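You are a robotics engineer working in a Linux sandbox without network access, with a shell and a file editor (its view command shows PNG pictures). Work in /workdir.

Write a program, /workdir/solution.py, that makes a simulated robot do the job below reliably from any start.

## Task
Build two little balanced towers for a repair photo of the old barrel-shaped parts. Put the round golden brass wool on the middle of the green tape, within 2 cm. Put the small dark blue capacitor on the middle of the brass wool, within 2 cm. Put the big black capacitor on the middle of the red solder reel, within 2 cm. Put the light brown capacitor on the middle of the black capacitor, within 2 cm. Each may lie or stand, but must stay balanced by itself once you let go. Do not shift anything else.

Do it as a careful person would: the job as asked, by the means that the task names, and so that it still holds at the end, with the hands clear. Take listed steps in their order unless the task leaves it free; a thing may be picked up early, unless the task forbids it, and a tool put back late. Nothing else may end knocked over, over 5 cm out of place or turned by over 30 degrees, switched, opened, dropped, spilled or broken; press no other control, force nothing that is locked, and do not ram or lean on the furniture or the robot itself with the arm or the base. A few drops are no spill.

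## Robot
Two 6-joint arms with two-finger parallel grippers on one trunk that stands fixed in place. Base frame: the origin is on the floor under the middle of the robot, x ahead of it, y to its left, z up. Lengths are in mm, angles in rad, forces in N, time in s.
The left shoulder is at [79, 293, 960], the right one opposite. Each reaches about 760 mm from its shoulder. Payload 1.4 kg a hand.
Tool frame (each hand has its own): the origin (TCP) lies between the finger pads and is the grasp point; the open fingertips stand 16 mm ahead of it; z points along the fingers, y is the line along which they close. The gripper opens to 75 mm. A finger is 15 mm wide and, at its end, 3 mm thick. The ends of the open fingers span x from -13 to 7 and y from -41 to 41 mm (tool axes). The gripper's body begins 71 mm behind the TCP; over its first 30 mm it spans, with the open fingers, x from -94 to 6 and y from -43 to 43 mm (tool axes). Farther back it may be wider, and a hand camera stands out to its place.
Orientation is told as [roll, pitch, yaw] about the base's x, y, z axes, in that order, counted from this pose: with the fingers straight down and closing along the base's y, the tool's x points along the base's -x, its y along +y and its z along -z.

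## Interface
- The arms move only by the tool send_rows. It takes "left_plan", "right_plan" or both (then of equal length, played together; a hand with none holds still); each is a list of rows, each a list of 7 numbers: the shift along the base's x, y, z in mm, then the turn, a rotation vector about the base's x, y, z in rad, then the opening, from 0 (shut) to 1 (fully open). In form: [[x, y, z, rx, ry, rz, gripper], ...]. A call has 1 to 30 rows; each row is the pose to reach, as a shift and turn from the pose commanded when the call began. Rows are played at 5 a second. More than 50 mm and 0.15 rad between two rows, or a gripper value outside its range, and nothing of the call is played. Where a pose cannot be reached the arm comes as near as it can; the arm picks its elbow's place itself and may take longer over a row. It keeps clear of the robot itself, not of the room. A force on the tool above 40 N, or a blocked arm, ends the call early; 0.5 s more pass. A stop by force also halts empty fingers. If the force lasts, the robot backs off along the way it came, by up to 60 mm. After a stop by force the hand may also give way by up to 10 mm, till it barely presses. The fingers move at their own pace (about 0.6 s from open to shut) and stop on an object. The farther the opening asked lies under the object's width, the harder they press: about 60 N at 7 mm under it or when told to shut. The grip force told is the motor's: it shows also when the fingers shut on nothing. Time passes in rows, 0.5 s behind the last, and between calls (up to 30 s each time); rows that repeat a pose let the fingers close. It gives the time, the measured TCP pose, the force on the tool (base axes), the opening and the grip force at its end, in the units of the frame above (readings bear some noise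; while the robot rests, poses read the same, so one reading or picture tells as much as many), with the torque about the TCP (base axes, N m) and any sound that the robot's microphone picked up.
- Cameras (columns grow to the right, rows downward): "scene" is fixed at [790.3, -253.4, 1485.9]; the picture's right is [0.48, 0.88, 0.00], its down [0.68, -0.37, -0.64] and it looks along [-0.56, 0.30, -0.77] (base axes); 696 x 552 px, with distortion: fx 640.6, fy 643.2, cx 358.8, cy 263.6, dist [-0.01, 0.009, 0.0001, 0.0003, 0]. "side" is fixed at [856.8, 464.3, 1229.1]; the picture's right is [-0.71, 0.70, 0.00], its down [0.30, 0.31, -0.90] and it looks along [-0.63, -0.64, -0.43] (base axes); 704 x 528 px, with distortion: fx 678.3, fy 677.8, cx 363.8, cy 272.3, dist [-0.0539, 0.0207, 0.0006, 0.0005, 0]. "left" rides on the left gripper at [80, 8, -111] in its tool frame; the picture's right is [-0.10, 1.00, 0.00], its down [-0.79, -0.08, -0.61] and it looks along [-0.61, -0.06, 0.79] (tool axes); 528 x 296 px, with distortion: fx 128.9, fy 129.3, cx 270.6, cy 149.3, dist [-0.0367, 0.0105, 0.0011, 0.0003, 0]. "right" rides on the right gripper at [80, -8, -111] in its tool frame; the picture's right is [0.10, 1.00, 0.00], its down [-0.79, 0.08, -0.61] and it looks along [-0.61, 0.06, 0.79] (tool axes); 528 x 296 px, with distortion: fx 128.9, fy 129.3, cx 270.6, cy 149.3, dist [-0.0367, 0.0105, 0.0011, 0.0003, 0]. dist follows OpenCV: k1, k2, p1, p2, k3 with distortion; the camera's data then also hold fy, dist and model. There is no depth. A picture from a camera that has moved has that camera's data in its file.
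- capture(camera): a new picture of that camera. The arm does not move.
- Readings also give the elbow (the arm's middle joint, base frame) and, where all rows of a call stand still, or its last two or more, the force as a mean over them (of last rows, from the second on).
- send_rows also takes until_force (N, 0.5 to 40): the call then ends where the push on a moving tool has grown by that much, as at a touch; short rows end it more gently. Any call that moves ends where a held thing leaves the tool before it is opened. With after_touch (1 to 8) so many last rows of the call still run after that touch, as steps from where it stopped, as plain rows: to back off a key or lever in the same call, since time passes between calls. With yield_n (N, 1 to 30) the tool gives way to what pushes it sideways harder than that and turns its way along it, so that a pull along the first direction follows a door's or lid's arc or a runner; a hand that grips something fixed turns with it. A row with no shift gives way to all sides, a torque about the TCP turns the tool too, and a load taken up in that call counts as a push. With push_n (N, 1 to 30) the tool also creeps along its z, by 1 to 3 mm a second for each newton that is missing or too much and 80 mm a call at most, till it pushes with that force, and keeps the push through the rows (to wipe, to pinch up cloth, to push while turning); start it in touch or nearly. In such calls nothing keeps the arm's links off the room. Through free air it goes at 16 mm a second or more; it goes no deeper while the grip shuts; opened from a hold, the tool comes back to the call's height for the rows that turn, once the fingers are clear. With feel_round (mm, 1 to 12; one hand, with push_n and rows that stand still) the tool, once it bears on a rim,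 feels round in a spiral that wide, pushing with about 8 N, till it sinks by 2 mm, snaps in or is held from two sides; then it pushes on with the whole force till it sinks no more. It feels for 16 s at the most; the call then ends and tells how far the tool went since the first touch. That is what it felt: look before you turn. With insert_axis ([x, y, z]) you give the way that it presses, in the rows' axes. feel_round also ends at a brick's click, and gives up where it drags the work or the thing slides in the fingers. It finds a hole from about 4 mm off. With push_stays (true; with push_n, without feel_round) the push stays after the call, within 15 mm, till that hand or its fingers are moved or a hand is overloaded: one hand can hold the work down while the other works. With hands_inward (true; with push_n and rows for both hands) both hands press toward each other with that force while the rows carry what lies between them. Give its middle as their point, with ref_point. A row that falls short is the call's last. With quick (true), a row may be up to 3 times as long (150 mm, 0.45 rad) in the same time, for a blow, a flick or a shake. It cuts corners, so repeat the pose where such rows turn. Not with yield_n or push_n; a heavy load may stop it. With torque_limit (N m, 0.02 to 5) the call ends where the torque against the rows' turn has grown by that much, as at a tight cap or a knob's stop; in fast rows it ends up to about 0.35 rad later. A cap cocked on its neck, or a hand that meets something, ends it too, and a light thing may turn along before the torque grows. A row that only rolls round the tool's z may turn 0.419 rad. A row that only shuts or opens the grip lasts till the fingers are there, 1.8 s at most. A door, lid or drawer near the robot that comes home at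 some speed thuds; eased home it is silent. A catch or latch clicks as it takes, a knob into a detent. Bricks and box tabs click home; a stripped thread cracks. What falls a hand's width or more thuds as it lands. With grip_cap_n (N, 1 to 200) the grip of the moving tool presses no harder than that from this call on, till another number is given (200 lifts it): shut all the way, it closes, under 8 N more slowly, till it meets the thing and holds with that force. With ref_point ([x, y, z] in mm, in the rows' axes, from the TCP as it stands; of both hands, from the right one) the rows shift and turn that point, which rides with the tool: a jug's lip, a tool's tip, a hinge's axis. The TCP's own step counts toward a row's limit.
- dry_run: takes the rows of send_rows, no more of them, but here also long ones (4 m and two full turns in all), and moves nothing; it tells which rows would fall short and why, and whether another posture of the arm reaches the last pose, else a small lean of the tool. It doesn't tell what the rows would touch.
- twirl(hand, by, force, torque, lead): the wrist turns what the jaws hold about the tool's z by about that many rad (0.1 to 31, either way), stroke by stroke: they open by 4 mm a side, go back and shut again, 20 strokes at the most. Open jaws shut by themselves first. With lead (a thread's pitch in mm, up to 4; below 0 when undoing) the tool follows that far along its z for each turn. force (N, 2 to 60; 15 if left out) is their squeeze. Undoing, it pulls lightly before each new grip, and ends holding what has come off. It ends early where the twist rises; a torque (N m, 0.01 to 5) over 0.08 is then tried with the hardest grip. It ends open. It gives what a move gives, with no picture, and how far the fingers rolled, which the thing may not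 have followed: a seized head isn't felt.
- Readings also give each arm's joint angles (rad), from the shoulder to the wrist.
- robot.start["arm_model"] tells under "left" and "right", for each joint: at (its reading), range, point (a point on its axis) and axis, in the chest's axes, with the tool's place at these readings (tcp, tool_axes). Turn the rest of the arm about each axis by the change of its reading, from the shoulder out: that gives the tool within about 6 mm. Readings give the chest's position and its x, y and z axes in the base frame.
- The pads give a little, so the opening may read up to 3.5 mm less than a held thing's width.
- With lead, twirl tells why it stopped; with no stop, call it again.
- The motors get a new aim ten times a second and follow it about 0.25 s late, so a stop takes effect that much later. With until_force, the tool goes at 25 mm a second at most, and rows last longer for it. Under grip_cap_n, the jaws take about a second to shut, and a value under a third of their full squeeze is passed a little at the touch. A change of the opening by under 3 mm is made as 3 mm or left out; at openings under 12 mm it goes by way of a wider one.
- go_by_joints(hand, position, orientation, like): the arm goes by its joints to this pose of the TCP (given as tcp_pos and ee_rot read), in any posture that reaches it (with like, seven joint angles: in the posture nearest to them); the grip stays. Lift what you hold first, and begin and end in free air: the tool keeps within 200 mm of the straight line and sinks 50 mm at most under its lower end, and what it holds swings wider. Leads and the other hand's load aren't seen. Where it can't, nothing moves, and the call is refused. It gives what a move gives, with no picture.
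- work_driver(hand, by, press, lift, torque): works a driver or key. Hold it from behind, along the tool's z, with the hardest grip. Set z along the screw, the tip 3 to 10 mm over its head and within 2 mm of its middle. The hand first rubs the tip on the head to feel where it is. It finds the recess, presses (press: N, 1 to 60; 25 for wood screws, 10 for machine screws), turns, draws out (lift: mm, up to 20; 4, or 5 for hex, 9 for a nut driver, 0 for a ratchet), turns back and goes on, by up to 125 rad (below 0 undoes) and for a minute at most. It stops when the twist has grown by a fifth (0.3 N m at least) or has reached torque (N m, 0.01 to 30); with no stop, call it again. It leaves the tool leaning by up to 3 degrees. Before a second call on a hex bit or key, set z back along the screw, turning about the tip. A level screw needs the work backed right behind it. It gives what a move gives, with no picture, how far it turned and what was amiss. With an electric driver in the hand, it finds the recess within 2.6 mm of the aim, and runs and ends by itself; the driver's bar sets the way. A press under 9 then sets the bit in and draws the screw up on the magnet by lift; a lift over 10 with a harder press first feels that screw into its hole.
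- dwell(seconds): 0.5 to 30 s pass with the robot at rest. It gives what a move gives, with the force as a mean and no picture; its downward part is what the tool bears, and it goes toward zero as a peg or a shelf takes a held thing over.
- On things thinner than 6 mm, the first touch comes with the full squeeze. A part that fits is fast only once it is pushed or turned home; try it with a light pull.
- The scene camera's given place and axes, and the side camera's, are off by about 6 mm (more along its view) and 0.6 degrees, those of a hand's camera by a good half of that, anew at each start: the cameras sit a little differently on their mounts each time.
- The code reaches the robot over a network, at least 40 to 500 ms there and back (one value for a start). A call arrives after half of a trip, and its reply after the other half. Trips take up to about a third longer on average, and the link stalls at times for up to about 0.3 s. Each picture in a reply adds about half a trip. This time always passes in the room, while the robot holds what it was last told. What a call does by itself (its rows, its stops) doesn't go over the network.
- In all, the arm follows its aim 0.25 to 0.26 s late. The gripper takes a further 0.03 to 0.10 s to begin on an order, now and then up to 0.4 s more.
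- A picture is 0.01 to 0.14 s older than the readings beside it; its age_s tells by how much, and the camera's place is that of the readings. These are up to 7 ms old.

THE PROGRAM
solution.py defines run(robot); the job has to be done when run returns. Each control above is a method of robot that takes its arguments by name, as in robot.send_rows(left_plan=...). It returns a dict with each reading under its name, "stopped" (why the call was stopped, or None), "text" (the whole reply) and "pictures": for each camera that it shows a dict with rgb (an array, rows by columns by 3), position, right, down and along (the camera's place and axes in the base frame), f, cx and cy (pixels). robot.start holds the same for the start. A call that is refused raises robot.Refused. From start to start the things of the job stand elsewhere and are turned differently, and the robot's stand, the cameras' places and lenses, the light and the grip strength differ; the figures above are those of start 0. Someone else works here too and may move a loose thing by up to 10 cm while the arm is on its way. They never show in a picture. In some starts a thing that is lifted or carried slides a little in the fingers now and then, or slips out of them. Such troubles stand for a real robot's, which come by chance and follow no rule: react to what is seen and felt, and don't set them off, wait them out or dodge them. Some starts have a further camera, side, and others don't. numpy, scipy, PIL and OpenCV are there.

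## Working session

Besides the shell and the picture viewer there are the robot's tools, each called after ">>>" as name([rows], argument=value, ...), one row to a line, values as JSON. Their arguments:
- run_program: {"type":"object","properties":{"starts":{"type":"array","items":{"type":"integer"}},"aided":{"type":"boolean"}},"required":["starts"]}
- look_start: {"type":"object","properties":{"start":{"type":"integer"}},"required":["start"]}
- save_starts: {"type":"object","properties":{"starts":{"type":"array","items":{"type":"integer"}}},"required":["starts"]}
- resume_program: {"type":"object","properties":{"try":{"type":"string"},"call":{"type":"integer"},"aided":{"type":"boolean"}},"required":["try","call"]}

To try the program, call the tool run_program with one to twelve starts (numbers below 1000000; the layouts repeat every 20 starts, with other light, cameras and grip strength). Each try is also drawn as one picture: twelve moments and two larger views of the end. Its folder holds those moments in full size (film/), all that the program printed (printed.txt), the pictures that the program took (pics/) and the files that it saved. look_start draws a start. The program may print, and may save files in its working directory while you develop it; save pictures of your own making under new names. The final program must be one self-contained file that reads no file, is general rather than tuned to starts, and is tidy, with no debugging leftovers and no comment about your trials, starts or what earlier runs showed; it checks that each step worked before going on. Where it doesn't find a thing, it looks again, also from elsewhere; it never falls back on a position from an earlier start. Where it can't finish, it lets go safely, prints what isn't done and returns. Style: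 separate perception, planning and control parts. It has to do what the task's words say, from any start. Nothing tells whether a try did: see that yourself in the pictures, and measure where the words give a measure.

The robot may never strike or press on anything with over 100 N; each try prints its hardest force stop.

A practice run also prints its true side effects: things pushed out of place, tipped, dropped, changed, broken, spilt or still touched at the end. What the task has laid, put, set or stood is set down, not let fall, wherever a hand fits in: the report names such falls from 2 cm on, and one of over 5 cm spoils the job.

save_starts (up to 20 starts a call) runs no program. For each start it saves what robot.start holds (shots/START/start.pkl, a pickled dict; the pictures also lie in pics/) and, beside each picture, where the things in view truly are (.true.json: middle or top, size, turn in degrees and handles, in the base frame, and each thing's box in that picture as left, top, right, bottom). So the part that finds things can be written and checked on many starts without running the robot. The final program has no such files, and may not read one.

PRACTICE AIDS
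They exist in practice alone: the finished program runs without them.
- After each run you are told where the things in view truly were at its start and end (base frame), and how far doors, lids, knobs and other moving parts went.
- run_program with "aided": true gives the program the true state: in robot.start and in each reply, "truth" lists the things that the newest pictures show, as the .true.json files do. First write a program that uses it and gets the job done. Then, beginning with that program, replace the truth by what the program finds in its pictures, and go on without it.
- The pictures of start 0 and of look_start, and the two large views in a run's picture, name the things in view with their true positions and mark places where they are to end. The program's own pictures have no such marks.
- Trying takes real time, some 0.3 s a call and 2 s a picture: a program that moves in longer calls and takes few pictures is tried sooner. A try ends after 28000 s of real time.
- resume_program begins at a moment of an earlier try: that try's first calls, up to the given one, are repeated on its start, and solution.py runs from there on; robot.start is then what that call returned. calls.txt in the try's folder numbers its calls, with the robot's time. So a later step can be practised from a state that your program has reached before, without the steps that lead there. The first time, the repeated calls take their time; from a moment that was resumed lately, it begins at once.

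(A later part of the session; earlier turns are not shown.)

View /workdir/v/m.png

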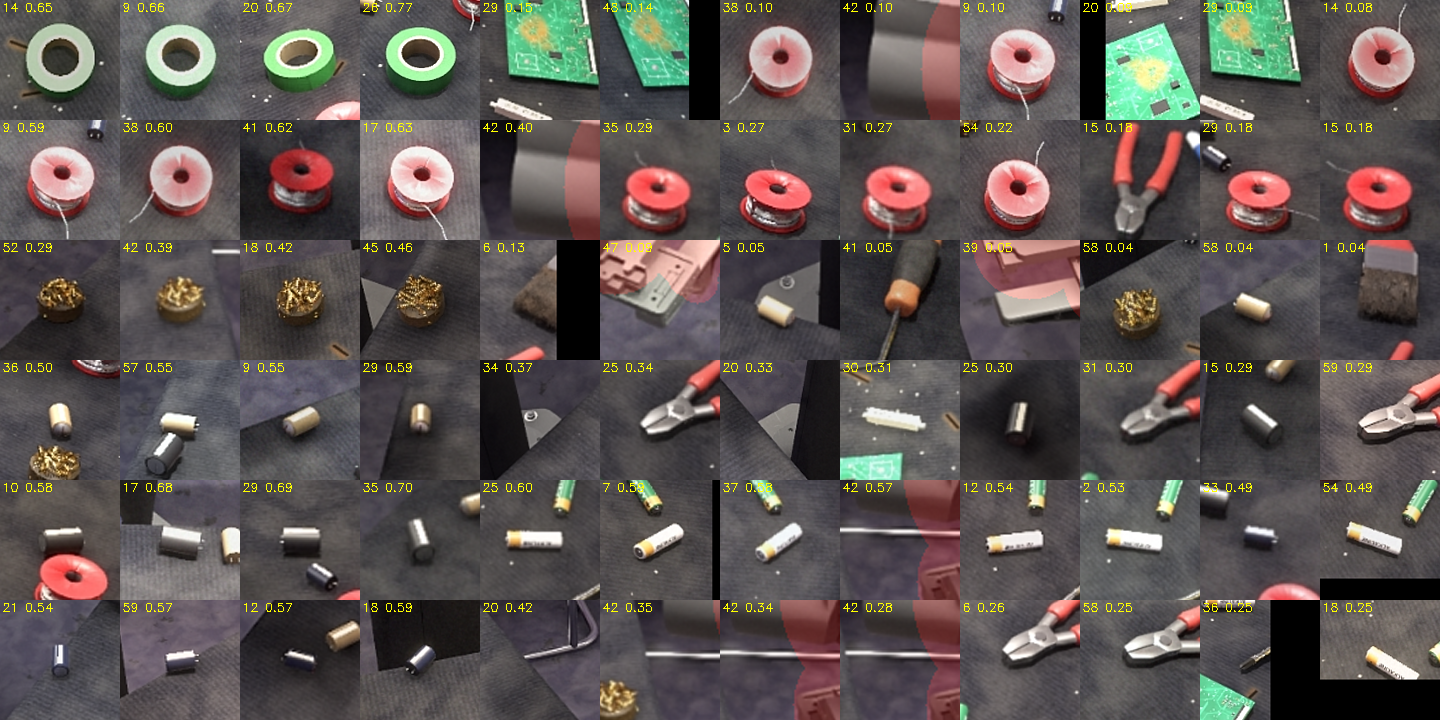

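```bash
cd /workdir && ls && cat src/a_head.py && cat build.py hooks.py
```

```text
build.py
cand_scene_0.pkl
cand_scene_30.pkl
dev.py
exp5.py
explib.py
hooks.py
o1.txt
o2.txt
old
pics
runs
shots
solution.py
src
start0
starts.txt
t_cv.py
t_find.py
t_fs.py
v
"""Build two towers: tape, brass wool, blue capacitor; reel, black capacitor, brown capacitor.

Lengths are in mm and angles in rad. The parts are: geometry, perception, planning, control.
"""
from collections import namedtuple
from itertools import product

import cv2
import numpy as np
from scipy.linalg import block_diag
from scipy.ndimage import map_coordinates
from scipy.optimize import minimize
from scipy.spatial.transform import Rotation as Rot

# ======================================================================================
# Geometry: poses, the things of the job and the gripper
# ======================================================================================

UP = np.array([0.0, 0.0, 1.0])
FINGERS_DOWN = np.diag([-1.0, 1.0, -1.0])
HANDS = ("left", "right")
STEPS = (("wool", "tape"), ("blue", "wool"), ("black", "reel"), ("brown", "black"))


def wrap(angle, period=2 * np.pi):
    return (angle + period / 2) % period - period / 2


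def turn(axis, angle):
    return Rot.from_rotvec(np.multiply.outer(angle, axis)).as_matrix()


def spin(rotvec):
    return Rot.from_rotvec(rotvec).as_matrix()


def rotvec(matrix):
    return Rot.from_matrix(matrix).as_rotvec()


def lying(yaw, roll=0.0):
    """Axes of a capacitor on its side: z along the barrel, the stripe on top at roll 0."""
    return Rot.from_euler("ZXY", [yaw, roll, np.pi / 2]).as_matrix()


def yaw_of(pose):
    return np.arctan2(pose.R[1, 2], pose.R[0, 2])


def roll_of(pose):
    return np.arctan2(pose.R[2, 1], -pose.R[2, 0])


def tool_axes(heading, lean, bank=0.0):
    """Tool axes with the fingers leaning toward the heading; at bank 0 the closing line is level."""
    angles = np.stack(np.broadcast_arrays(heading, bank, np.negative(lean)), -1)
    return Rot.from_euler("ZXY", angles).as_matrix() @ FINGERS_DOWN


def tool_angles(axes):
    heading, bank, pitch = Rot.from_matrix(axes @ FINGERS_DOWN).as_euler("ZXY")
    return np.array([heading, -pitch, bank])


class Pose(namedtuple("Pose", "p R")):
    """A place and three axes (the columns of R). A change of pose is a shift and a rotation vector."""

    def __matmul__(self, other):
        return Pose(self.p + self.R @ other.p, self.R @ other.R)

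    def inverse(self):
        return Pose(-self.p @ self.R, self.R.T)

    def apply(self, points):
        return self.p + np.asarray(points) @ self.R.T

    def shifted(self, shift):
        return Pose(self.p + shift, self.R)

    def backed(self, distance):
        return Pose(self.p - distance * self.R[..., 2], self.R)

    def nudged(self, change):
        return Pose(self.p + change[:3], spin(change[3:]) @ self.R)

    def minus(self, other):
        return np.concatenate([self.p - other.p, rotvec(self.R @ other.R.T)])


# A thing is a few cylinders along its own z. The colours serve only to find it.
Part = namedtuple("Part", "radius low high wall top ring_colour hole ring stripe offset",
                  defaults=(None, None, 0.0, 0.0, 0.0, 0.0))
Kind = namedtuple("Kind", "title parts below above radius length roughness")
Body = namedtuple("Body", "name pose")
MAT, WHITE, SHADE = (68, 66, 72), (235, 235, 235), (60, 45, 38)


def capacitor(title, radius, length, stripe, lead_gap, colour, dome=()):
    end = length / 2
    body = Part(radius, -end, end, colour, colour, (95, 95, 100), ring=0.78 * radius, stripe=stripe)
    leads = [Part(0.55, -end - 3.5, 0.0, (170, 170, 170), offset=s * lead_gap / 2) for s in (-1, 1)]
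    return Kind(title, (body, *leads, *dome), radius, radius, radius, length, 1.7)


KINDS = {
    "tape": Kind("green tape", (
        Part(31.1, -9.5, 9.5, (50, 135, 60), (125, 210, 130), (240, 230, 205), 16.8, 20.2),), 9.5, 9.5, 31.0, 0.0, 1.0),
    "reel": Kind("red reel", (
        Part(28.0, -14.0, -11.5, (185, 45, 50)),
        Part(24.0, -14.0, 11.0, (165, 140, 140), hole=8.0),
        Part(28.0, 11.0, 13.5, (200, 50, 55), (240, 95, 100), hole=8.0)), 14.0, 14.0, 28.0, 0.0, 1.0),
    "wool": Kind("brass wool", (
        Part(21.0, -12.0, 4.0, (90, 65, 35), (125, 95, 55)),
        Part(18.0, 0.0, 12.0, (150, 115, 60))), 12.0, 17.0, 23.0, 0.0, 4.0),
    "brown": capacitor("light brown capacitor", 9.0, 28.0, 2.5, 7.5, (220, 190, 140),
                       [Part(6.0, 0.0, 16.5, (150, 140, 140))]),
    "black": capacitor("big black capacitor", 11.0, 33.6, 3.0, 9.5, (62, 62, 62)),
    "blue": capacitor("dark blue capacitor", 8.0, 24.6, 2.4, 7.0, (55, 58, 92)),
}

# The left gripper in its tool frame, fully open; the right one is its mirror image.
OPEN_WIDTH, FINGERTIP = 75.0, 16.0
LEFT_MOUNT = Pose(np.array([80.35, 7.9, -110.9]), Rot.from_euler("xyz", [-37.75, 0, 95.6], True).as_matrix())
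# Its straight edges: the finger they ride on (0: the body), then both ends.
GRIPPER_EDGES = np.array([
    (-1, 5.2, -41.8, 10.0, 5.0, -45.0, -5.7), (-1, 4.8, -46.4, -9.7, 5.1, -62.6, -50.8),
    (-1, 5.5, -37.6, 4.7, 10.8, -37.4, -54.6), (-1, -8.1, -37.2, 13.8, -47.5, -37.5, -42.2),
    (-1, 6.2, -61.1, -60.5, 6.3, -43.1, -60.5), (-1, -0.1, -45.2, -57.9, -20.7, -45.4, -58.1),
    (-1, -1.3, -66.8, -58.1, -51.1, -67.5, -58.0), (1, 1.1, 36.6, 13.5, -34.5, 37.5, -31.8),
    (1, 7.4, 37.6, 0.1, 15.8, 37.4, -61.0), (1, 4.9, 46.5, -10.0, 4.8, 60.8, -44.3),
    (1, 6.0, 61.0, -48.5, 5.8, 61.5, -61.8), (1, 5.7, 28.2, -63.0, 6.8, 58.6, -61.5),
    (1, 5.9, 34.0, -67.6, 6.1, 60.6, -68.1), (1, -6.8, 69.1, -63.8, -45.8, 69.4, -63.8),
    (0, 3.8, -23.4, -78.8, 3.9, 23.4, -78.9), (0, 2.0, -18.4, -83.5, 2.0, -9.4, -83.5),
    (0, 2.1, 17.0, -83.5, 2.1, 26.3, -83.8), (0, 2.0, -17.9, -88.3, 2.0, -8.9, -88.4),
    (0, 2.0, -1.0, -88.4, 2.1, 9.4, -88.4), (0, 2.1, 17.0, -88.3, 2.0, 25.4, -88.4),
    (0, -35.9, -26.6, -86.5, -36.0, -26.1, -98.7), (0, -36.0, 27.6, -87.7, -36.1, 27.0, -99.3),
    (0, -10.1, -33.4, -87.1, -51.5, -33.9, -86.9), (0, -9.3, 35.8, -86.8, -55.6, 34.8, -87.2),
])
# Balls that cover the shut hand: the finger they ride on, centre and radius.
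HULL = np.array([(side, x, side * y, z, radius) for side in (-1, 1) for x, y, z, radius in (
    (-2, 0, 11, 5), (-7, 0, -3, 9), (-12, 2, -24, 14), (-20, 6, -50, 22), (-22, 12, -72, 26))] + [
    (0, -25, 0, -100, 45), (0, -72, -25, -80, 24), (0, -72, 25, -80, 24), (0, -60, 0, -170, 50),
    (0, 0, 0, -170, 45), (0, 45, 0, -112, 16), (0, 88, 0, -116, 22)], float)


def hull(tool, width):
    """Centres of the hand's balls, for one tool pose or many."""
    centres = HULL[:, 1:4] + np.outer(HULL[:, 0], [0, width / 2, 0])
    return tool.p[..., None, :] + centres @ np.swapaxes(tool.R, -1, -2)


class Kinematics:
    """Closed-form inverse kinematics of one arm, from the robot's own arm model."""

    JOINTS = [0, 1, 3, 4, 5, 6]

    def __init__(self, model, chest):
        self.at, self.limits, self.axes = (np.array(model[key], float)[self.JOINTS] for key in ("at", "range", "axis"))
        self.axes /= np.linalg.norm(self.axes, axis=1, keepdims=True)
        self.points = np.array(model["point"])[self.JOINTS] + chest
        self.base = self.points[0]
        self.tool = Rot.from_matrix(np.array(model["tool_axes"]).T).as_matrix()
        side, swing, roll = self.axes[1], self.axes[4], self.axes[5]
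        wrist = self.points[5] + roll * ((self.points[4] - self.points[5]) @ roll)
        self.wrist_in_tool = (wrist - model["tcp"] - chest) @ self.tool
        ahead = np.cross(side, UP)
        self.pan = np.arctan2(ahead[1], ahead[0])
        chain = np.vstack([self.points[1:4], wrist]) - self.base
        chain = chain @ ahead + 1j * chain[:, 2]
        self.shoulder, self.links = chain[0], np.diff(chain)
        self.wrist_frame = np.column_stack([side, swing, np.cross(side, swing)])
        self.roll_sign = np.sign(roll @ self.wrist_frame[:, 2])
        self.swing_offset = np.arcsin(self.roll_sign * roll @ side)

    def azimuth(self, point):
        return np.arctan2(point[..., 1] - self.base[1], point[..., 0] - self.base[0])

    def solve(self, tool):
        """Joint angles for one tool pose or many, and the reach left over (below 0: too far)."""
        wrist = tool.p + tool.R @ self.wrist_in_tool
        pan = wrap(self.azimuth(wrist) - self.pan)
        rest = turn(UP, -pan) @ tool.R @ self.tool.T @ turn(self.axes[4], self.swing_offset)
        rest = self.wrist_frame.T @ rest @ self.wrist_frame
        pitch = np.arctan2(-rest[..., 1, 2], rest[..., 2, 2])
        swing = np.arcsin(np.clip(rest[..., 0, 2], -1, 1)) - self.swing_offset
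        roll = np.arctan2(-rest[..., 0, 1], rest[..., 0, 0]) * self.roll_sign
        x, y, z = np.moveaxis(wrist - self.base, -1, 0)
        span = np.hypot(x, y) + 1j * z - self.links[2] * np.exp(-1j * pitch) - self.shoulder
        upper, fore, distance = abs(self.links[0]), abs(self.links[1]), abs(span)
        lift = np.arccos(np.clip((upper ** 2 + distance ** 2 - fore ** 2) / (2 * upper * distance), -1, 1))
        bend = np.arccos(np.clip((distance ** 2 - upper ** 2 - fore ** 2) / (2 * upper * fore), -1, 1))
        first = np.angle(self.links[0]) - np.angle(span) - lift
        second = bend - np.angle(self.links[0] / self.links[1])
        angles = self.at + np.stack([pan * self.axes[0, 2], first, second, pitch - first - second, swing, roll], -1)
        angles[..., 5] = wrap(angles[..., 5])
        return angles, upper + fore - distance

    def skeleton(self, tool):
        """Shoulder, elbow, the forearm's end and the wrist."""
        angles, points = self.solve(tool)[0] - self.at, self.points[1:4].copy()
        for joint in (2, 1, 0):
            pivot = self.points[joint]
            points[joint:] = pivot + (points[joint:] - pivot) @ turn(self.axes[joint], angles[joint]).T
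        return np.vstack([points, tool.apply(self.wrist_in_tool)])
import sys,glob,re
text=''
for f in sorted(glob.glob('src/?_*.py')):
    s=re.sub(r'^from \w_\w+ import \*\n','',open(f).read(),flags=re.M)
    text+=('\n\n' if text else '')+s.rstrip('\n')+'\n'
if 'final' in sys.argv:
    text='\n'.join(l for l in text.split('\n') if 'TRACE' not in l and 'DEBUG' not in l)
else:
    text+=open('hooks.py').read()
    for extra in sys.argv[1:]: text+=open(extra).read()
open('solution.py','w').write(text); compile(text,'solution.py','exec'); print(len(text.split('\n')),'lines')

# ---- development hooks ----
import pickle, time, traceback
np.set_printoptions(precision=1, suppress=True, linewidth=220)
SH={'tape':'insulating tape','reel':'reel of solder wire','wool':'brass wool','black':'big black capacitor','blue':'dark blue capacitor','brown':'bulged brown capacitor'}
LOG=[]; TRUTH={}; VERB=[]
def V(*a): VERB.append(' '.join(str(x) for x in a))
def P(*a): V(*a); print(*a)
def tc(n):
    t=TRUTH.get(SH[n])
    if not t: return None
    c=np.array(t['centre'],float); y=np.radians(t['yaw']); o={'reel':(-10.5,-7.5),'black':(2,0),'blue':(1.7,0)}.get(n,(0,0))
    return c+turn(UP,y)@[*o,{'tape':.5,'wool':-2.3}.get(n,0)]
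class Spy:
    def __init__(s,r):
        s.r=r; s.start=r.start; s.Refused=r.Refused; s.n=0; s.note('start',{},r.start)
    def note(s,k,kw,r):
        for t in r.get('truth') or []: TRUTH[t['name']]=t
        q={a:b for a,b in r.items() if a!='text'}
        if q.get('pictures'): q['pictures']={c:{a:b for a,b in p.items() if a!='rgb'} for c,p in q['pictures'].items()}
        LOG.append((k,kw,q)); return r
    def capture(s,**kw):
        s.n+=1; V('#%d capture'%s.n,kw['camera']); return s.note('capture',kw,s.r.capture(**kw))
    def send_rows(s,**kw):
        s.n+=1; r=s.note('send_rows',kw,s.r.send_rows(**kw)); h='left' if 'left_plan' in kw else 'right'; rows=kw[h+'_plan']
        V('#%d'%s.n,h[0],len(rows),np.array(rows[-1][:3]),np.degrees(rows[-1][3:6]),'->',np.array(r[h+'_tcp_pos']),'F',r[h+'_wrist_force'],'w',r[h+'_gripper_width'],(r['stopped'] or '')[:110]); return r
def TRACE(w,view,name,res,surprise):
    V('      %-5s sc %.2f sur %4.1f nz %4.1f'%(name,res.score,surprise,res.noise),res.amounts[:3],np.degrees(res.amounts[3:]),'sd',np.sqrt(np.diag(res.covariance))[:3])
def spy(cls,name,before=None,after=None):
    f=getattr(cls,name)
    def g(s,*a,**k):
        if before: before(s,*a,**k)
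        r=f(s,*a,**k)
        if after: after(s,r,*a,**k)
        return r
    setattr(cls,name,g)
def rel(w,n,s):
    if tc(n) is None or not s or tc(s) is None: return ''
    h=tool_angles(w.poses[w.holder].R)[0]; R=turn(UP,h); up=KINDS[n].below+KINDS[s].above
    return 'est %s true %s tilt %s'%((w.body(n).pose.p-w.poses[s].p)@R-up*UP,(tc(n)-tc(s))@R-up*UP,TRUTH[SH[n]]['tilt'])
CUR={}
spy(Planner,'plan',after=lambda s,r,n,sup:P('PLAN',n,sup,r and (r.hand,'cost %.1f lean %.0f head %.0f'%(r.cost,np.degrees(r.lean),np.degrees(wrap(r.heading))),r.target.support or r.target.place),'call',len(LOG)))
spy(Job,'put',before=lambda s,t:CUR.update(n=s.world.held,s=t.support),after=lambda s,r,t:(P('   laid',CUR['n'],rel(s.world,CUR['n'],CUR['s']),'roll %.0f'%np.degrees(roll_of(s.world.poses[CUR['n']])),'known',s.world.knows(CUR['n'])),CUR.clear()))
def looked(s,r,cam,*a):
    w=s.world; V('   seen',sorted(r),*(['err',w.poses[cam].minus(w.readings[cam])*[1,1,1,57,57,57]] if cam in HANDS else []),*(['held',w.poses[w.held].p,'lean %.0f'%np.degrees(w.level_lean())] if w.held else []),rel(w,CUR['n'],CUR['s']) if CUR and w.held else '')
spy(Job,'look',after=lambda s,r,*a,**k:looked(s,r,*a))
spy(World,'let_go',before=lambda w,sup:P('   let go',w.held,rel(w,w.held,sup),'held',w.poses[w.held].p,'call',len(LOG)))
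spy(World,'recover',after=lambda w,r,v,n:(V if len(LOG)==1 and r else P)('   recover',n,v.camera,r,*([w.poses[n].p,w.supports[n],'roll %.0f'%np.degrees(roll_of(w.poses[n])),'true',tc(n)] if r else [])))
spy(Job,'survey',after=lambda s,r:V('SURVEY',{n:(str(s.world.poses[n].p-tc(n)) if tc(n) is not None else '') for n in KINDS if s.world.knows(n)},'bench %.1f'%s.world.level(None)))
_search=search
def search(*a,**k):
    r=_search(*a,**k); V('   search',a[1],[(round(float(f.quality),2),str(f.body.pose.p),f.support) for f in r[:4]]); return r
_run=run
def run(robot):
    t0=time.process_time()
    try: _run(Spy(robot))
    except Exception: traceback.print_exc(file=__import__('sys').stdout)
    print('cpu %.0f'%(time.process_time()-t0))
    if not globals().get('REPLAY'): pickle.dump(LOG,open('log.pkl','wb'))
    open(globals().get('REPLAY') or 'verb.txt','w').write('\n'.join(VERB))
```

```bash
cd /workdir && cat src/b_see.py src/c_find.py
```

```text
from a_head import *
# ======================================================================================
# Perception: pictures, and matching the things' shapes to them
# ======================================================================================

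SECTORS = 8
INNER, STRIPE, BOTTOM, RING, TOP, LABELS = range(SECTORS, SECTORS + 6)
SUBPIXELS = np.array([[i + 0.5, 3 * i % 7 + 0.5] for i in range(7)]) / 7 - 0.5
Fit = namedtuple("Fit", "pose amounts covariance score noise")


class View:
    """A picture, its lens, the camera's pose (axes: right, down, along) and what hides parts of it."""

    def __init__(self, camera, picture):
        self.camera = camera
        self.rgb = np.asarray(picture["rgb"], np.float32)
        axes = np.column_stack([picture[key] for key in ("right", "down", "along")])
        self.pose = Pose(np.array(picture["position"], float), Rot.from_matrix(axes).as_matrix())
        self.f = picture["f"]
        self.lens = np.array([[self.f, 0, picture["cx"]], [0, picture.get("fy", self.f), picture["cy"]], [0, 0, 1]])
        self.dist = np.array(picture.get("dist", np.zeros(5)), float)
        self.size = np.array(self.rgb.shape[1::-1])
        self.hidden = np.zeros(self.rgb.shape[:2], np.uint8)

    def project(self, points, pose=None):
        pose = pose or self.pose
        local = (np.reshape(points, (-1, 3)) - pose.p) @ pose.R
        flat = np.clip(local[:, :2] / np.maximum(local[:, 2:], 1.0), -3, 3)
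        flat = np.column_stack([flat, np.ones(len(flat))])
        return cv2.projectPoints(flat, np.zeros(3), np.zeros(3), self.lens, self.dist)[0][:, 0]

    def rays(self, pixels):
        flat = cv2.undistortPoints(np.reshape(pixels, (-1, 1, 2)).astype(np.float32), self.lens, self.dist)[:, 0]
        return np.column_stack([flat, np.ones(len(flat))]) @ self.pose.R.T

    def on_level(self, pixels, height):
        rays = self.rays(pixels)
        return self.pose.p + rays * (height - self.pose.p[2]) / np.minimum(rays[:, 2:], -1e-3)

    def pixel_size(self, point):
        return max((point - self.pose.p) @ self.pose.R[:, 2], 1.0) / self.f

    def box(self, body):
        angles = np.arange(12) * np.pi / 6
        circle = np.column_stack([np.cos(angles), np.sin(angles), np.zeros(12)])
        rims = [part.radius * circle + end * UP for part in KINDS[body.name].parts for end in (part.low, part.high)]
        pixels = self.project(body.pose.apply(np.vstack(rims)))
        return pixels.min(0), pixels.max(0)

    def shows(self, body):
        low, high = self.box(body)
        return (self.pixel_size(body.pose.p) * self.f > 45 and np.max(high - low) < 150
                and np.all(low > -0.2 * (high - low)) and np.all(high < self.size + 0.2 * (high - low)))

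    def hide(self, corners, value):
        cv2.fillPoly(self.hidden, [np.round(self.project(corners) * 4).astype(np.int32)], value, shift=2)

    def hide_gripper(self, tool, width):
        """Mark what a hand camera's own gripper hides: 1 where only a pad is in the way, else 2."""
        pad = [(7, -1, 19), (-9, -1, 18), (-64, -1, -32), (-30, 0, -62), (15, 0, -62)]
        back = [(7, 0, 19), (7, 5, 19), (7, 10, -8), (7, 26, -46), (7, 28, -62), (7, 28, -70), (-50, 34, -66),
                (-20, 4, -62), (13, 0, -62)]
        for (value, corners), side in product(enumerate((pad, back), 1), (-1, 1)):
            self.hide(tool.apply((np.array(corners) + [0, width / 2, 0]) * [1, side, 1]), value)
        self.hide(tool.apply([(7, -44, -61), (7, 44, -61), (7, 44, -88), (-20, 34, -170), (-20, -34, -170),
                              (7, -44, -88)]), 2)

    def arm_mask(self, kinematics, tool, width):
        """What an arm that does not carry this camera hides."""
        joints, mask = kinematics.skeleton(tool), np.zeros_like(self.hidden)
        links = np.linspace(joints[:-1], joints[1:], 10).reshape(-1, 3)
        for centre, radius in zip([*hull(tool, width), *links], [*HULL[:, 4] + 10] + [48] * len(links)):
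            if (centre - self.pose.p) @ self.pose.R[:, 2] > radius:
                pixel = np.round(self.project(centre)[0]).astype(int)
                cv2.circle(mask, pixel.tolist(), int(radius / self.pixel_size(centre)), 2, -1)
        return mask


def cast(body, eye, rays):
    """Depth and surface label where each ray meets a body. Wall labels run on smoothly round it."""
    origin = ((eye - body.pose.p) @ body.pose.R).astype(np.float32)
    direction = body.pose.R.T.astype(np.float32) @ rays
    depth = np.full(rays.shape[1], np.inf, np.float32)
    label = np.zeros_like(depth)
    level = np.maximum(direction[0] ** 2 + direction[1] ** 2, 1e-9)
    for index, part in enumerate(KINDS[body.name].parts):
        ox, oy = origin[0], origin[1] - part.offset
        middle = -(ox * direction[0] + oy * direction[1]) / level
        miss = (ox * ox + oy * oy) / level - middle * middle
        hit = np.flatnonzero(miss * level < part.radius ** 2)
        (dx, dy, dz), middle, miss, scale = direction[:, hit], middle[hit], miss[hit], level[hit]
        half = np.sqrt(np.maximum(part.radius ** 2 / scale - miss, 0))
        ends = (np.array([[part.low], [part.high]], np.float32) - origin[2]) / np.where(dz == 0, 1e-9, dz)
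        t = np.maximum(ends.min(0), middle - half)
        on_end = t > middle - half
        radius = np.hypot(ox + t * dx, oy + t * dy)
        inside = on_end & (radius < part.hole)
        t = np.where(inside, middle + np.sqrt(np.maximum(part.hole ** 2 / scale - miss, 0)), t)
        x, y = ox + t * dx, oy + t * dy
        surface = np.minimum(np.arctan2(y, -x) * (SECTORS / 2 / np.pi) % SECTORS, SECTORS - 1e-3)
        surface[(x < 0) & (np.abs(y) < part.stripe)] = STRIPE
        surface = np.where(on_end, np.where(dz > 0, BOTTOM, np.where(radius < part.ring, RING, TOP)), surface)
        surface[inside] = INNER
        front = (t > 0) & (t < np.minimum(ends.max(0), middle + half)) & (t < depth[hit])
        depth[hit[front]], label[hit[front]] = t[front], surface[front] + index * LABELS
    return depth, label


def palette(name):
    return np.array([colour for part in KINDS[name].parts for colour in [part.wall] * SECTORS + [
        SHADE, WHITE, 0.6 * np.array(part.wall), part.ring_colour or part.wall, part.top or part.wall]], np.float32)


class Patch:
    """The pixels round one body, in which it can be drawn among its neighbours."""

    def __init__(self, view, body, others, held=False, margin=5):
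        low, high = view.box(body)
        self.view, self.name = view, body.name
        self.low = np.clip(np.floor(low - margin), 0, view.size - 2).astype(int)
        self.high = np.clip(np.ceil(high + margin + 1), self.low + 2, view.size).astype(int)
        window = np.s_[self.low[1]:self.high[1], self.low[0]:self.high[0]]
        self.shape = tuple(self.high - self.low)[::-1]
        self.pixels = np.mgrid[window].reshape(2, -1)[::-1].T
        self.image, self.open = view.rgb[window].reshape(-1, 3), view.hidden[window].ravel() <= held
        self.rays = view.rays(self.pixels[:, None] + SUBPIXELS).T.astype(np.float32, order="C")
        self.depth = np.full(self.rays.shape[1], np.inf, np.float32)
        self.label = np.zeros_like(self.depth)
        self.colours = palette(body.name)
        self.own = len(self.colours)
        for other in others:
            low, high = view.box(other)
            if other.name != body.name and np.all(low < self.high) and np.all(high > self.low):
                depth, label = cast(other, view.pose.p, self.rays)
                self.label = np.where(depth < self.depth, label + len(self.colours), self.label)
                self.depth = np.minimum(depth, self.depth)
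                self.colours = np.vstack([self.colours, palette(other.name)])

    def coverage(self, pose):
        """Share of each pixel (rows) that each surface (columns) takes, with the body at this pose or absent."""
        depth, label = self.depth, self.label
        if pose is not None:
            depth, label = cast(Body(self.name, pose), self.view.pose.p, self.rays)
            depth, label = np.minimum(depth, self.depth), np.where(depth < self.depth, label, self.label)
        hit = np.flatnonzero(np.isfinite(depth))
        first = label[hit].astype(int)
        share = label[hit] - first
        second = np.where(first % LABELS == SECTORS - 1, first + 1 - SECTORS, first + (share > 0))
        row, cells = hit // len(SUBPIXELS) * len(self.colours), len(self.pixels) * len(self.colours)
        total = np.bincount(row + first, 1 - share, cells) + np.bincount(row + second, share, cells)
        return total.reshape(len(self.pixels), -1).astype(np.float32) / len(SUBPIXELS)

    def soften(self, layers, blur):
        layers = np.ascontiguousarray(layers, np.float32).reshape(*self.shape, -1)
        return cv2.GaussianBlur(layers, (0, 0), blur).reshape(len(self.pixels), -1)

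    def widen(self, shares, margin):
        disc = cv2.getStructuringElement(cv2.MORPH_ELLIPSE, (2 * margin + 1,) * 2)
        return cv2.dilate((shares.sum(1) > 0.2).astype(np.uint8).reshape(self.shape), disc).ravel() > 0

    def template(self, pose):
        return self.soften(MAT + self.coverage(pose) @ (self.colours - np.float32(MAT)), 0.8)

    def score(self, pose, region):
        """How well the body accounts for what its neighbours leave unexplained in a region."""
        without = np.column_stack([self.soften(self.coverage(None), 0.8), np.ones(len(self.pixels))])[region]
        both = np.hstack([self.template(pose), self.image])[region]
        both = both - without @ np.linalg.solve(without.T @ without + 0.01 * np.eye(without.shape[1]), without.T @ both)
        shared, power = (both[:, :3] * both[:, 3:]).sum(), (both[:, :3] ** 2).sum() + 1
        return likeness(shared / np.sqrt(power * (both[:, 3:] ** 2).sum() + 1), shared / power)


def likeness(correlation, gain):
    """A correlation, marked down where the contrast is far from the expected one."""
    return correlation * np.clip(np.minimum(gain / 0.35, 2.2 / np.maximum(gain, 1e-3)), 0, 1)


def share_in_sight(view, body, others, held=False):
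    """How much of a body neither its neighbours nor the robot should hide."""
    if not view.shows(body):
        return 0.0
    patch = Patch(view, body, others, held, margin=0)
    whole = np.isfinite(cast(body, view.pose.p, patch.rays)[0]).sum() / len(SUBPIXELS)
    return patch.coverage(body.pose)[patch.open, :patch.own].sum() / (whole + 1)


def match(view, body, reach, others):
    """Likeness of the picture to the body for each shift of up to reach pixels."""
    patch = Patch(view, body, others, margin=3)
    (x0, y0), (x1, y1) = patch.low, patch.high + 2 * reach
    image = cv2.copyMakeBorder(view.rgb, *[reach] * 4, cv2.BORDER_CONSTANT, value=MAT)[y0:y1, x0:x1]
    template = patch.template(body.pose).reshape(*patch.shape, 3)
    template -= template.mean((0, 1))
    gain = cv2.matchTemplate(image, template, cv2.TM_CCOEFF) / ((template ** 2).sum() + 1)
    return likeness(cv2.matchTemplate(image, template, cv2.TM_CCOEFF_NORMED), gain)


def fit(view, body, moves, prior, others, start=None, held=False):
    """Refine a body's pose along the given moves (rows), all its surface colours and the blur being free.

    prior is the covariance of the moves' amounts. The amounts and covariance given back are what
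    the picture alone tells.
    """
    def posed(values):
        return body.pose.nudged(values @ moves)

    def design(values, softness):
        cover = patch.soften(patch.coverage(posed(values))[:, used], softness)
        return np.hstack([cover, (1 - cover.sum(1, keepdims=True)) * ramp])

    amounts, blur = np.zeros(len(moves)) if start is None else start, 0.7
    sight_line = (body.pose.p - view.pose.p) / np.linalg.norm(body.pose.p - view.pose.p)
    sweep = np.linalg.norm(np.cross(moves[:, :3], sight_line), axis=1) + 0.1 * np.linalg.norm(moves[:, :3], axis=1)
    steps = 0.5 / (sweep / view.pixel_size(body.pose.p) + 14 * np.linalg.norm(moves[:, 3:], axis=1))
    stiffness = block_diag(np.linalg.inv(prior / np.outer(steps, steps)), 0.15)
    for count in range(9):
        if count in (0, 2):
            patch = Patch(view, Body(body.name, posed(amounts)), others, held)
            coverage = patch.coverage(posed(amounts))
            region, used, trust = patch.widen(coverage[:, :patch.own], 3) & patch.open, coverage.sum(0) > 0.3, 1.0
            ramp = (patch.pixels - patch.pixels.mean(0)) / np.ptp(patch.pixels, axis=0)
            ramp = np.column_stack([np.ones(len(ramp)), ramp, ramp ** 2, ramp.prod(1)])
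            if region.sum() < 25 or not used.any():
                return None
        weight = (region * trust)[:, None]
        basis = design(amounts, blur)
        solve = np.linalg.solve(basis.T @ (basis * weight) + 0.02 * np.eye(basis.shape[1]), (basis * weight).T)
        target = patch.image - np.average(patch.image, 0, weight[:, 0])
        colours = solve @ target
        residual = target - basis @ colours
        noise = residual.T @ (residual * weight) / weight.sum()
        whiten = np.linalg.cholesky(np.linalg.inv(noise + (0.1 * np.trace(noise) + 4) * np.eye(3)))
        slopes = [(design(amounts + step, blur) - design(amounts - step, blur)) / 2 for step in np.diag(steps)]
        slopes = [slope @ colours for slope in slopes + [design(amounts, blur + 0.1) - basis]]
        slopes = np.array([((slope - basis @ (solve @ slope)) @ whiten * np.sqrt(weight / 4)).ravel()
                           for slope in slopes])
        information, state = slopes @ slopes.T, np.append(amounts / steps, 10 * (blur - 0.7))
        pull = slopes @ (residual @ whiten * np.sqrt(weight / 4)).ravel()
        change = np.linalg.solve(information + stiffness + 0.02 * np.eye(len(state)), pull - stiffness @ state)
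        change /= max(1.0, np.abs(change[:-1]).max() / 3)
        amounts, blur = amounts + change[:-1] * steps, np.clip(blur + 0.1 * change[-1], 0.4, 1.6)
        trust = 1 / (1 + ((residual @ whiten) ** 2).sum(1) / 9)
        if count > 1 and np.abs(change[:-1]).max() < 0.15:
            break
    covariance = np.linalg.inv(information + np.diag([1e-3] * len(moves) + [0.15]))
    alone = (state + change + covariance @ stiffness @ (state + change))[:-1] * steps
    return Fit(posed(amounts), alone, covariance[:-1, :-1] * np.outer(steps, steps),
               patch.score(posed(amounts), region), np.sqrt(np.mean(residual[region] ** 2)))


def compare(view, bodies, others, held):
    """What each of several poses of one body leaves unexplained in the same pixels."""
    patch = Patch(view, bodies[0], others, held, margin=int(14 / view.pixel_size(bodies[0].pose.p)) + 3)
    coverages = [patch.coverage(body.pose) for body in bodies]
    region = patch.widen(sum(coverages)[:, :patch.own], 2) & patch.open
    misfits = []
    for coverage in coverages:
        cover = patch.soften(coverage, 0.8)
        ground = (1 - cover.sum(1, keepdims=True)) * (patch.pixels - patch.pixels.mean(0)) / 20
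        basis = np.column_stack([cover, ground, np.ones(len(cover))])[region]
        colours = np.linalg.solve(basis.T @ basis + 0.2 * np.eye(basis.shape[1]), basis.T @ patch.image[region])
        misfits.append(np.sum((patch.image[region] - basis @ colours) ** 2))
    return np.array(misfits)


def gripper_mirror(hand):
    return np.diag([1.0, 1.0 if hand == "left" else -1.0, 1.0])


def nominal_mount(hand):
    mirror = gripper_mirror(hand)
    return Pose(mirror @ LEFT_MOUNT.p, mirror @ LEFT_MOUNT.R @ np.diag([mirror[1, 1], 1, 1]))


def fit_mount(hand, shots):
    """Where the hand camera truly sits, from the gripper's edges in some (view, opening) pairs."""
    mirror, nominal = gripper_mirror(hand), nominal_mount(hand)
    along = np.linspace(0, 1, 12)[:, None]
    prepared = []
    for view, width in shots:
        grey = cv2.GaussianBlur(np.log(view.rgb.mean(2) + 15), (0, 0), 0.7)
        points = GRIPPER_EDGES[:, None, 1:4] * (1 - along) + GRIPPER_EDGES[:, None, 4:] * along
        points[..., 1] += GRIPPER_EDGES[:, :1] * (width - OPEN_WIDTH) / 2
        prepared.append((view, points @ mirror, [cv2.Sobel(grey, cv2.CV_32F, *order) / 8 for order in ((1, 0), (0, 1))]))

    def cost(change):
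        mount, total = nominal.nudged(change), 0.0
        for view, points, gradients in prepared:
            pixels = view.project(points, mount).reshape(len(points), -1, 2)
            run = pixels[:, -1] - pixels[:, 0]
            length = np.linalg.norm(run, axis=1, keepdims=True)
            gx, gy = (map_coordinates(g, [pixels[..., 1], pixels[..., 0]], order=1) for g in gradients)
            contrast = np.abs(np.clip((gx * run[:, 1:] - gy * run[:, :1]) / length, -0.15, 0.15).mean(1))
            total += np.sqrt((contrast + 0.003) * length[:, 0]).sum()
        return 0.05 * ((change / ([2.5] * 3 + [0.004] * 3)) ** 2).sum() - total

    grid = [np.append(nominal.R @ shift, np.zeros(3)) for shift in product(range(-9, 10), range(-9, 10), range(-6, 7, 3))]
    simplex = np.vstack([np.zeros(6), np.diag([1.0] * 3 + [0.004] * 3)])
    fits = [minimize(cost, guess, method="Nelder-Mead", options={"initial_simplex": guess + simplex, "xatol": 0.03, "fatol": 0.002})
            for guess in sorted(grid, key=cost)[:3]]
    return nominal.nudged(min(fits, key=lambda result: result.fun).x)
from b_see import *
# ======================================================================================
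# Perception: searching for a thing
# ======================================================================================

# Only first guesses: the height of the bench is measured, and the hand cameras look beyond the area.
BENCH = 780.0
WORK_AREA = ((280.0, 680.0), (-375.0, 375.0))
FACET = np.pi / 4
LEVEL_MOVES = np.eye(6)[[0, 1, 5]]
# A thing against the mat, as logarithms: its tint (red and blue over green), the leeway of that and
# how much brighter it is at most. Then how many times steeper than the mat's grain its outline is.
LOOKS = {"tape": ((-0.35, -0.35), 0.5, 2.0, 3.5), "reel": ((0.5, 0.0), 0.7, 2.0, 4.0),
         "wool": ((0.17, -0.42), 0.18, 1.0, 2.5), "brown": ((0.11, -0.25), 0.18, 2.0, 5.5),
         "black": ((0.02, -0.03), 0.13, 0.15, 2.6), "blue": ((-0.02, 0.16), 0.17, 0.25, 2.6)}
Spot = namedtuple("Spot", "x y level reach support")
Find = namedtuple("Find", "quality body support")


def resting(name, x, y, level, yaw=0.0, roll=0.0):
    kind = KINDS[name]
    return Body(name, Pose(np.array([x, y, level + kind.below]), lying(yaw, roll) if kind.length else np.eye(3)))


def tiles(area, pitch, level):
    xs, ys = (np.linspace(low + pitch / 2, high - pitch / 2, int(np.ceil((high - low) / pitch))) for low, high in area)
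    return [Spot(x, y, level, 0.7 * pitch, None) for x in xs for y in ys]


def overlaps(body, others):
    kind = KINDS[body.name]
    for other in others:
        offset, theirs = body.pose.p - other.pose.p, KINDS[other.name]
        if (np.linalg.norm(offset[:2]) < kind.radius + theirs.radius - 4
                and 5 - kind.above - theirs.below < offset[2] < kind.below + theirs.above - 5):
            return True
    return False


def peaks(view, name, spots, others, rolls):
    """Rough places near the spots where the picture is like the thing, the likeliest first."""
    found = []
    turns = list(product(np.arange(10) * np.pi / 10, rolls)) if KINDS[name].length else [(0.0, 0.0)]
    for spot, (yaw, roll) in product(spots, turns):
        body = resting(name, *spot[:3], yaw, roll)
        if not view.shows(body):
            continue
        reach = int(min(spot.reach / view.pixel_size(body.pose.p) + 2, 90))
        scores = match(view, body, reach, others if spot.support else ())
        for _ in range(3):
            _, score, _, peak = cv2.minMaxLoc(scores)
            cv2.circle(scores, peak, 10, 0, -1)
            pixel = view.project(body.pose.p)[0] + peak - reach
            moved = Body(name, Pose(view.on_level(pixel, body.pose.p[2])[0], body.pose.R))
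            column, row = np.clip(pixel, 0, view.size - 1).astype(int)
            if (score > 0.25 and np.abs(moved.pose.p - body.pose.p).max() < spot.reach
                    and not view.hidden[row, column] and not overlaps(moved, others)):
                found.append(Find(score, moved, spot.support))
    return sorted(found, key=lambda find: -find.quality)


def quality(view, body, others):
    """From 0 to 1: has the picture this thing's pattern, size, colour and a closed outline here?"""
    sight_line = body.pose.p - view.pose.p
    moves = np.vstack([LEVEL_MOVES, np.append(sight_line, np.zeros(3))])
    sized = fit(view, body, moves, np.diag([6, 6, 0.3, 0.15]) ** 2, others)
    if sized is None or not view.shows(body):
        return 0.0
    size_error = np.log(np.linalg.norm(sized.pose.p - view.pose.p) / np.linalg.norm(sight_line))
    margin = int(8 / view.pixel_size(body.pose.p)) + 2
    patch = Patch(view, body, others, margin=margin)
    coverage = patch.coverage(body.pose)
    own = coverage[:, :patch.own]
    inside = patch.soften(own.sum(1), 0.8)[:, 0]
    near = patch.widen(own, margin) & patch.open
    core = near & (inside > 0.8) & (patch.soften(own[:, STRIPE], 0.8)[:, 0] < 0.2)
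    around = near & ~patch.widen(own, 2)
    mat = around & ~patch.widen(coverage, 2)
    rim = near & (np.abs(inside - 0.5) < 0.3)
    if min(core.sum(), around.sum(), rim.sum()) < 5:
        return 0.0
    shade, (tint, leeway, brightest, sharpness) = np.log(patch.image + 8), LOOKS[body.name]
    errors = [size_error / 0.09]
    if mat.sum() > 20:
        dim = patch.image.max(1) <= max(235, np.percentile(patch.image[core].max(1), 25))
        red, green, blue = (shade[core & dim] - np.median(shade[mat], 0)).T
        errors += [*(np.median([red - green, blue - green], axis=1) - tint) / leeway,
                   max(np.median(green) - brightest, 0) / 0.25]
    slopes = np.linalg.norm(np.gradient(patch.soften(shade, 0.6).reshape(*patch.shape, 3), axis=(0, 1)), axis=(0, 3))
    outline = np.median(slopes.ravel()[rim]) / (np.median(slopes.ravel()[around]) + 1e-3)
    score = patch.score(body.pose, near)
    DEBUG.append((score, *(errors + [0] * 3)[:4], outline))
    return score * np.exp(-0.5 * np.sum(np.square(errors))) * min(outline / sharpness, 1)
DEBUG = []; ENOUGH = 0.72


def reversed_body(body):
    return Body(body.name, Pose(body.pose.p, turn(UP, np.pi) @ body.pose.R @ turn(UP, -2 * roll_of(body.pose))))


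def search(view, name, spots, others, rolls=(0.0,), allowed=lambda body: True):
    """All that could be the thing near the spots, the likeliest first."""
    tried, found = [], []
    for _, body, support in peaks(view, name, spots, others, rolls):
        if any(np.linalg.norm(body.pose.p - place) < 14 for place in tried) or not allowed(body):
            continue
        tried.append(body.pose.p)
        fits = [fit(view, option, LEVEL_MOVES, np.diag([6, 6, 0.3]) ** 2, others)
                for option in ([body, reversed_body(body)] if KINDS[name].length else [body])]
        if all(fits):
            body = Body(name, min(fits, key=lambda result: result.noise).pose)
            found.append(Find(quality(view, body, others), body, support))
        if len(tried) == 7 or any(find.quality > ENOUGH for find in found):
            break
    return sorted(found, key=lambda find: -find.quality)
```

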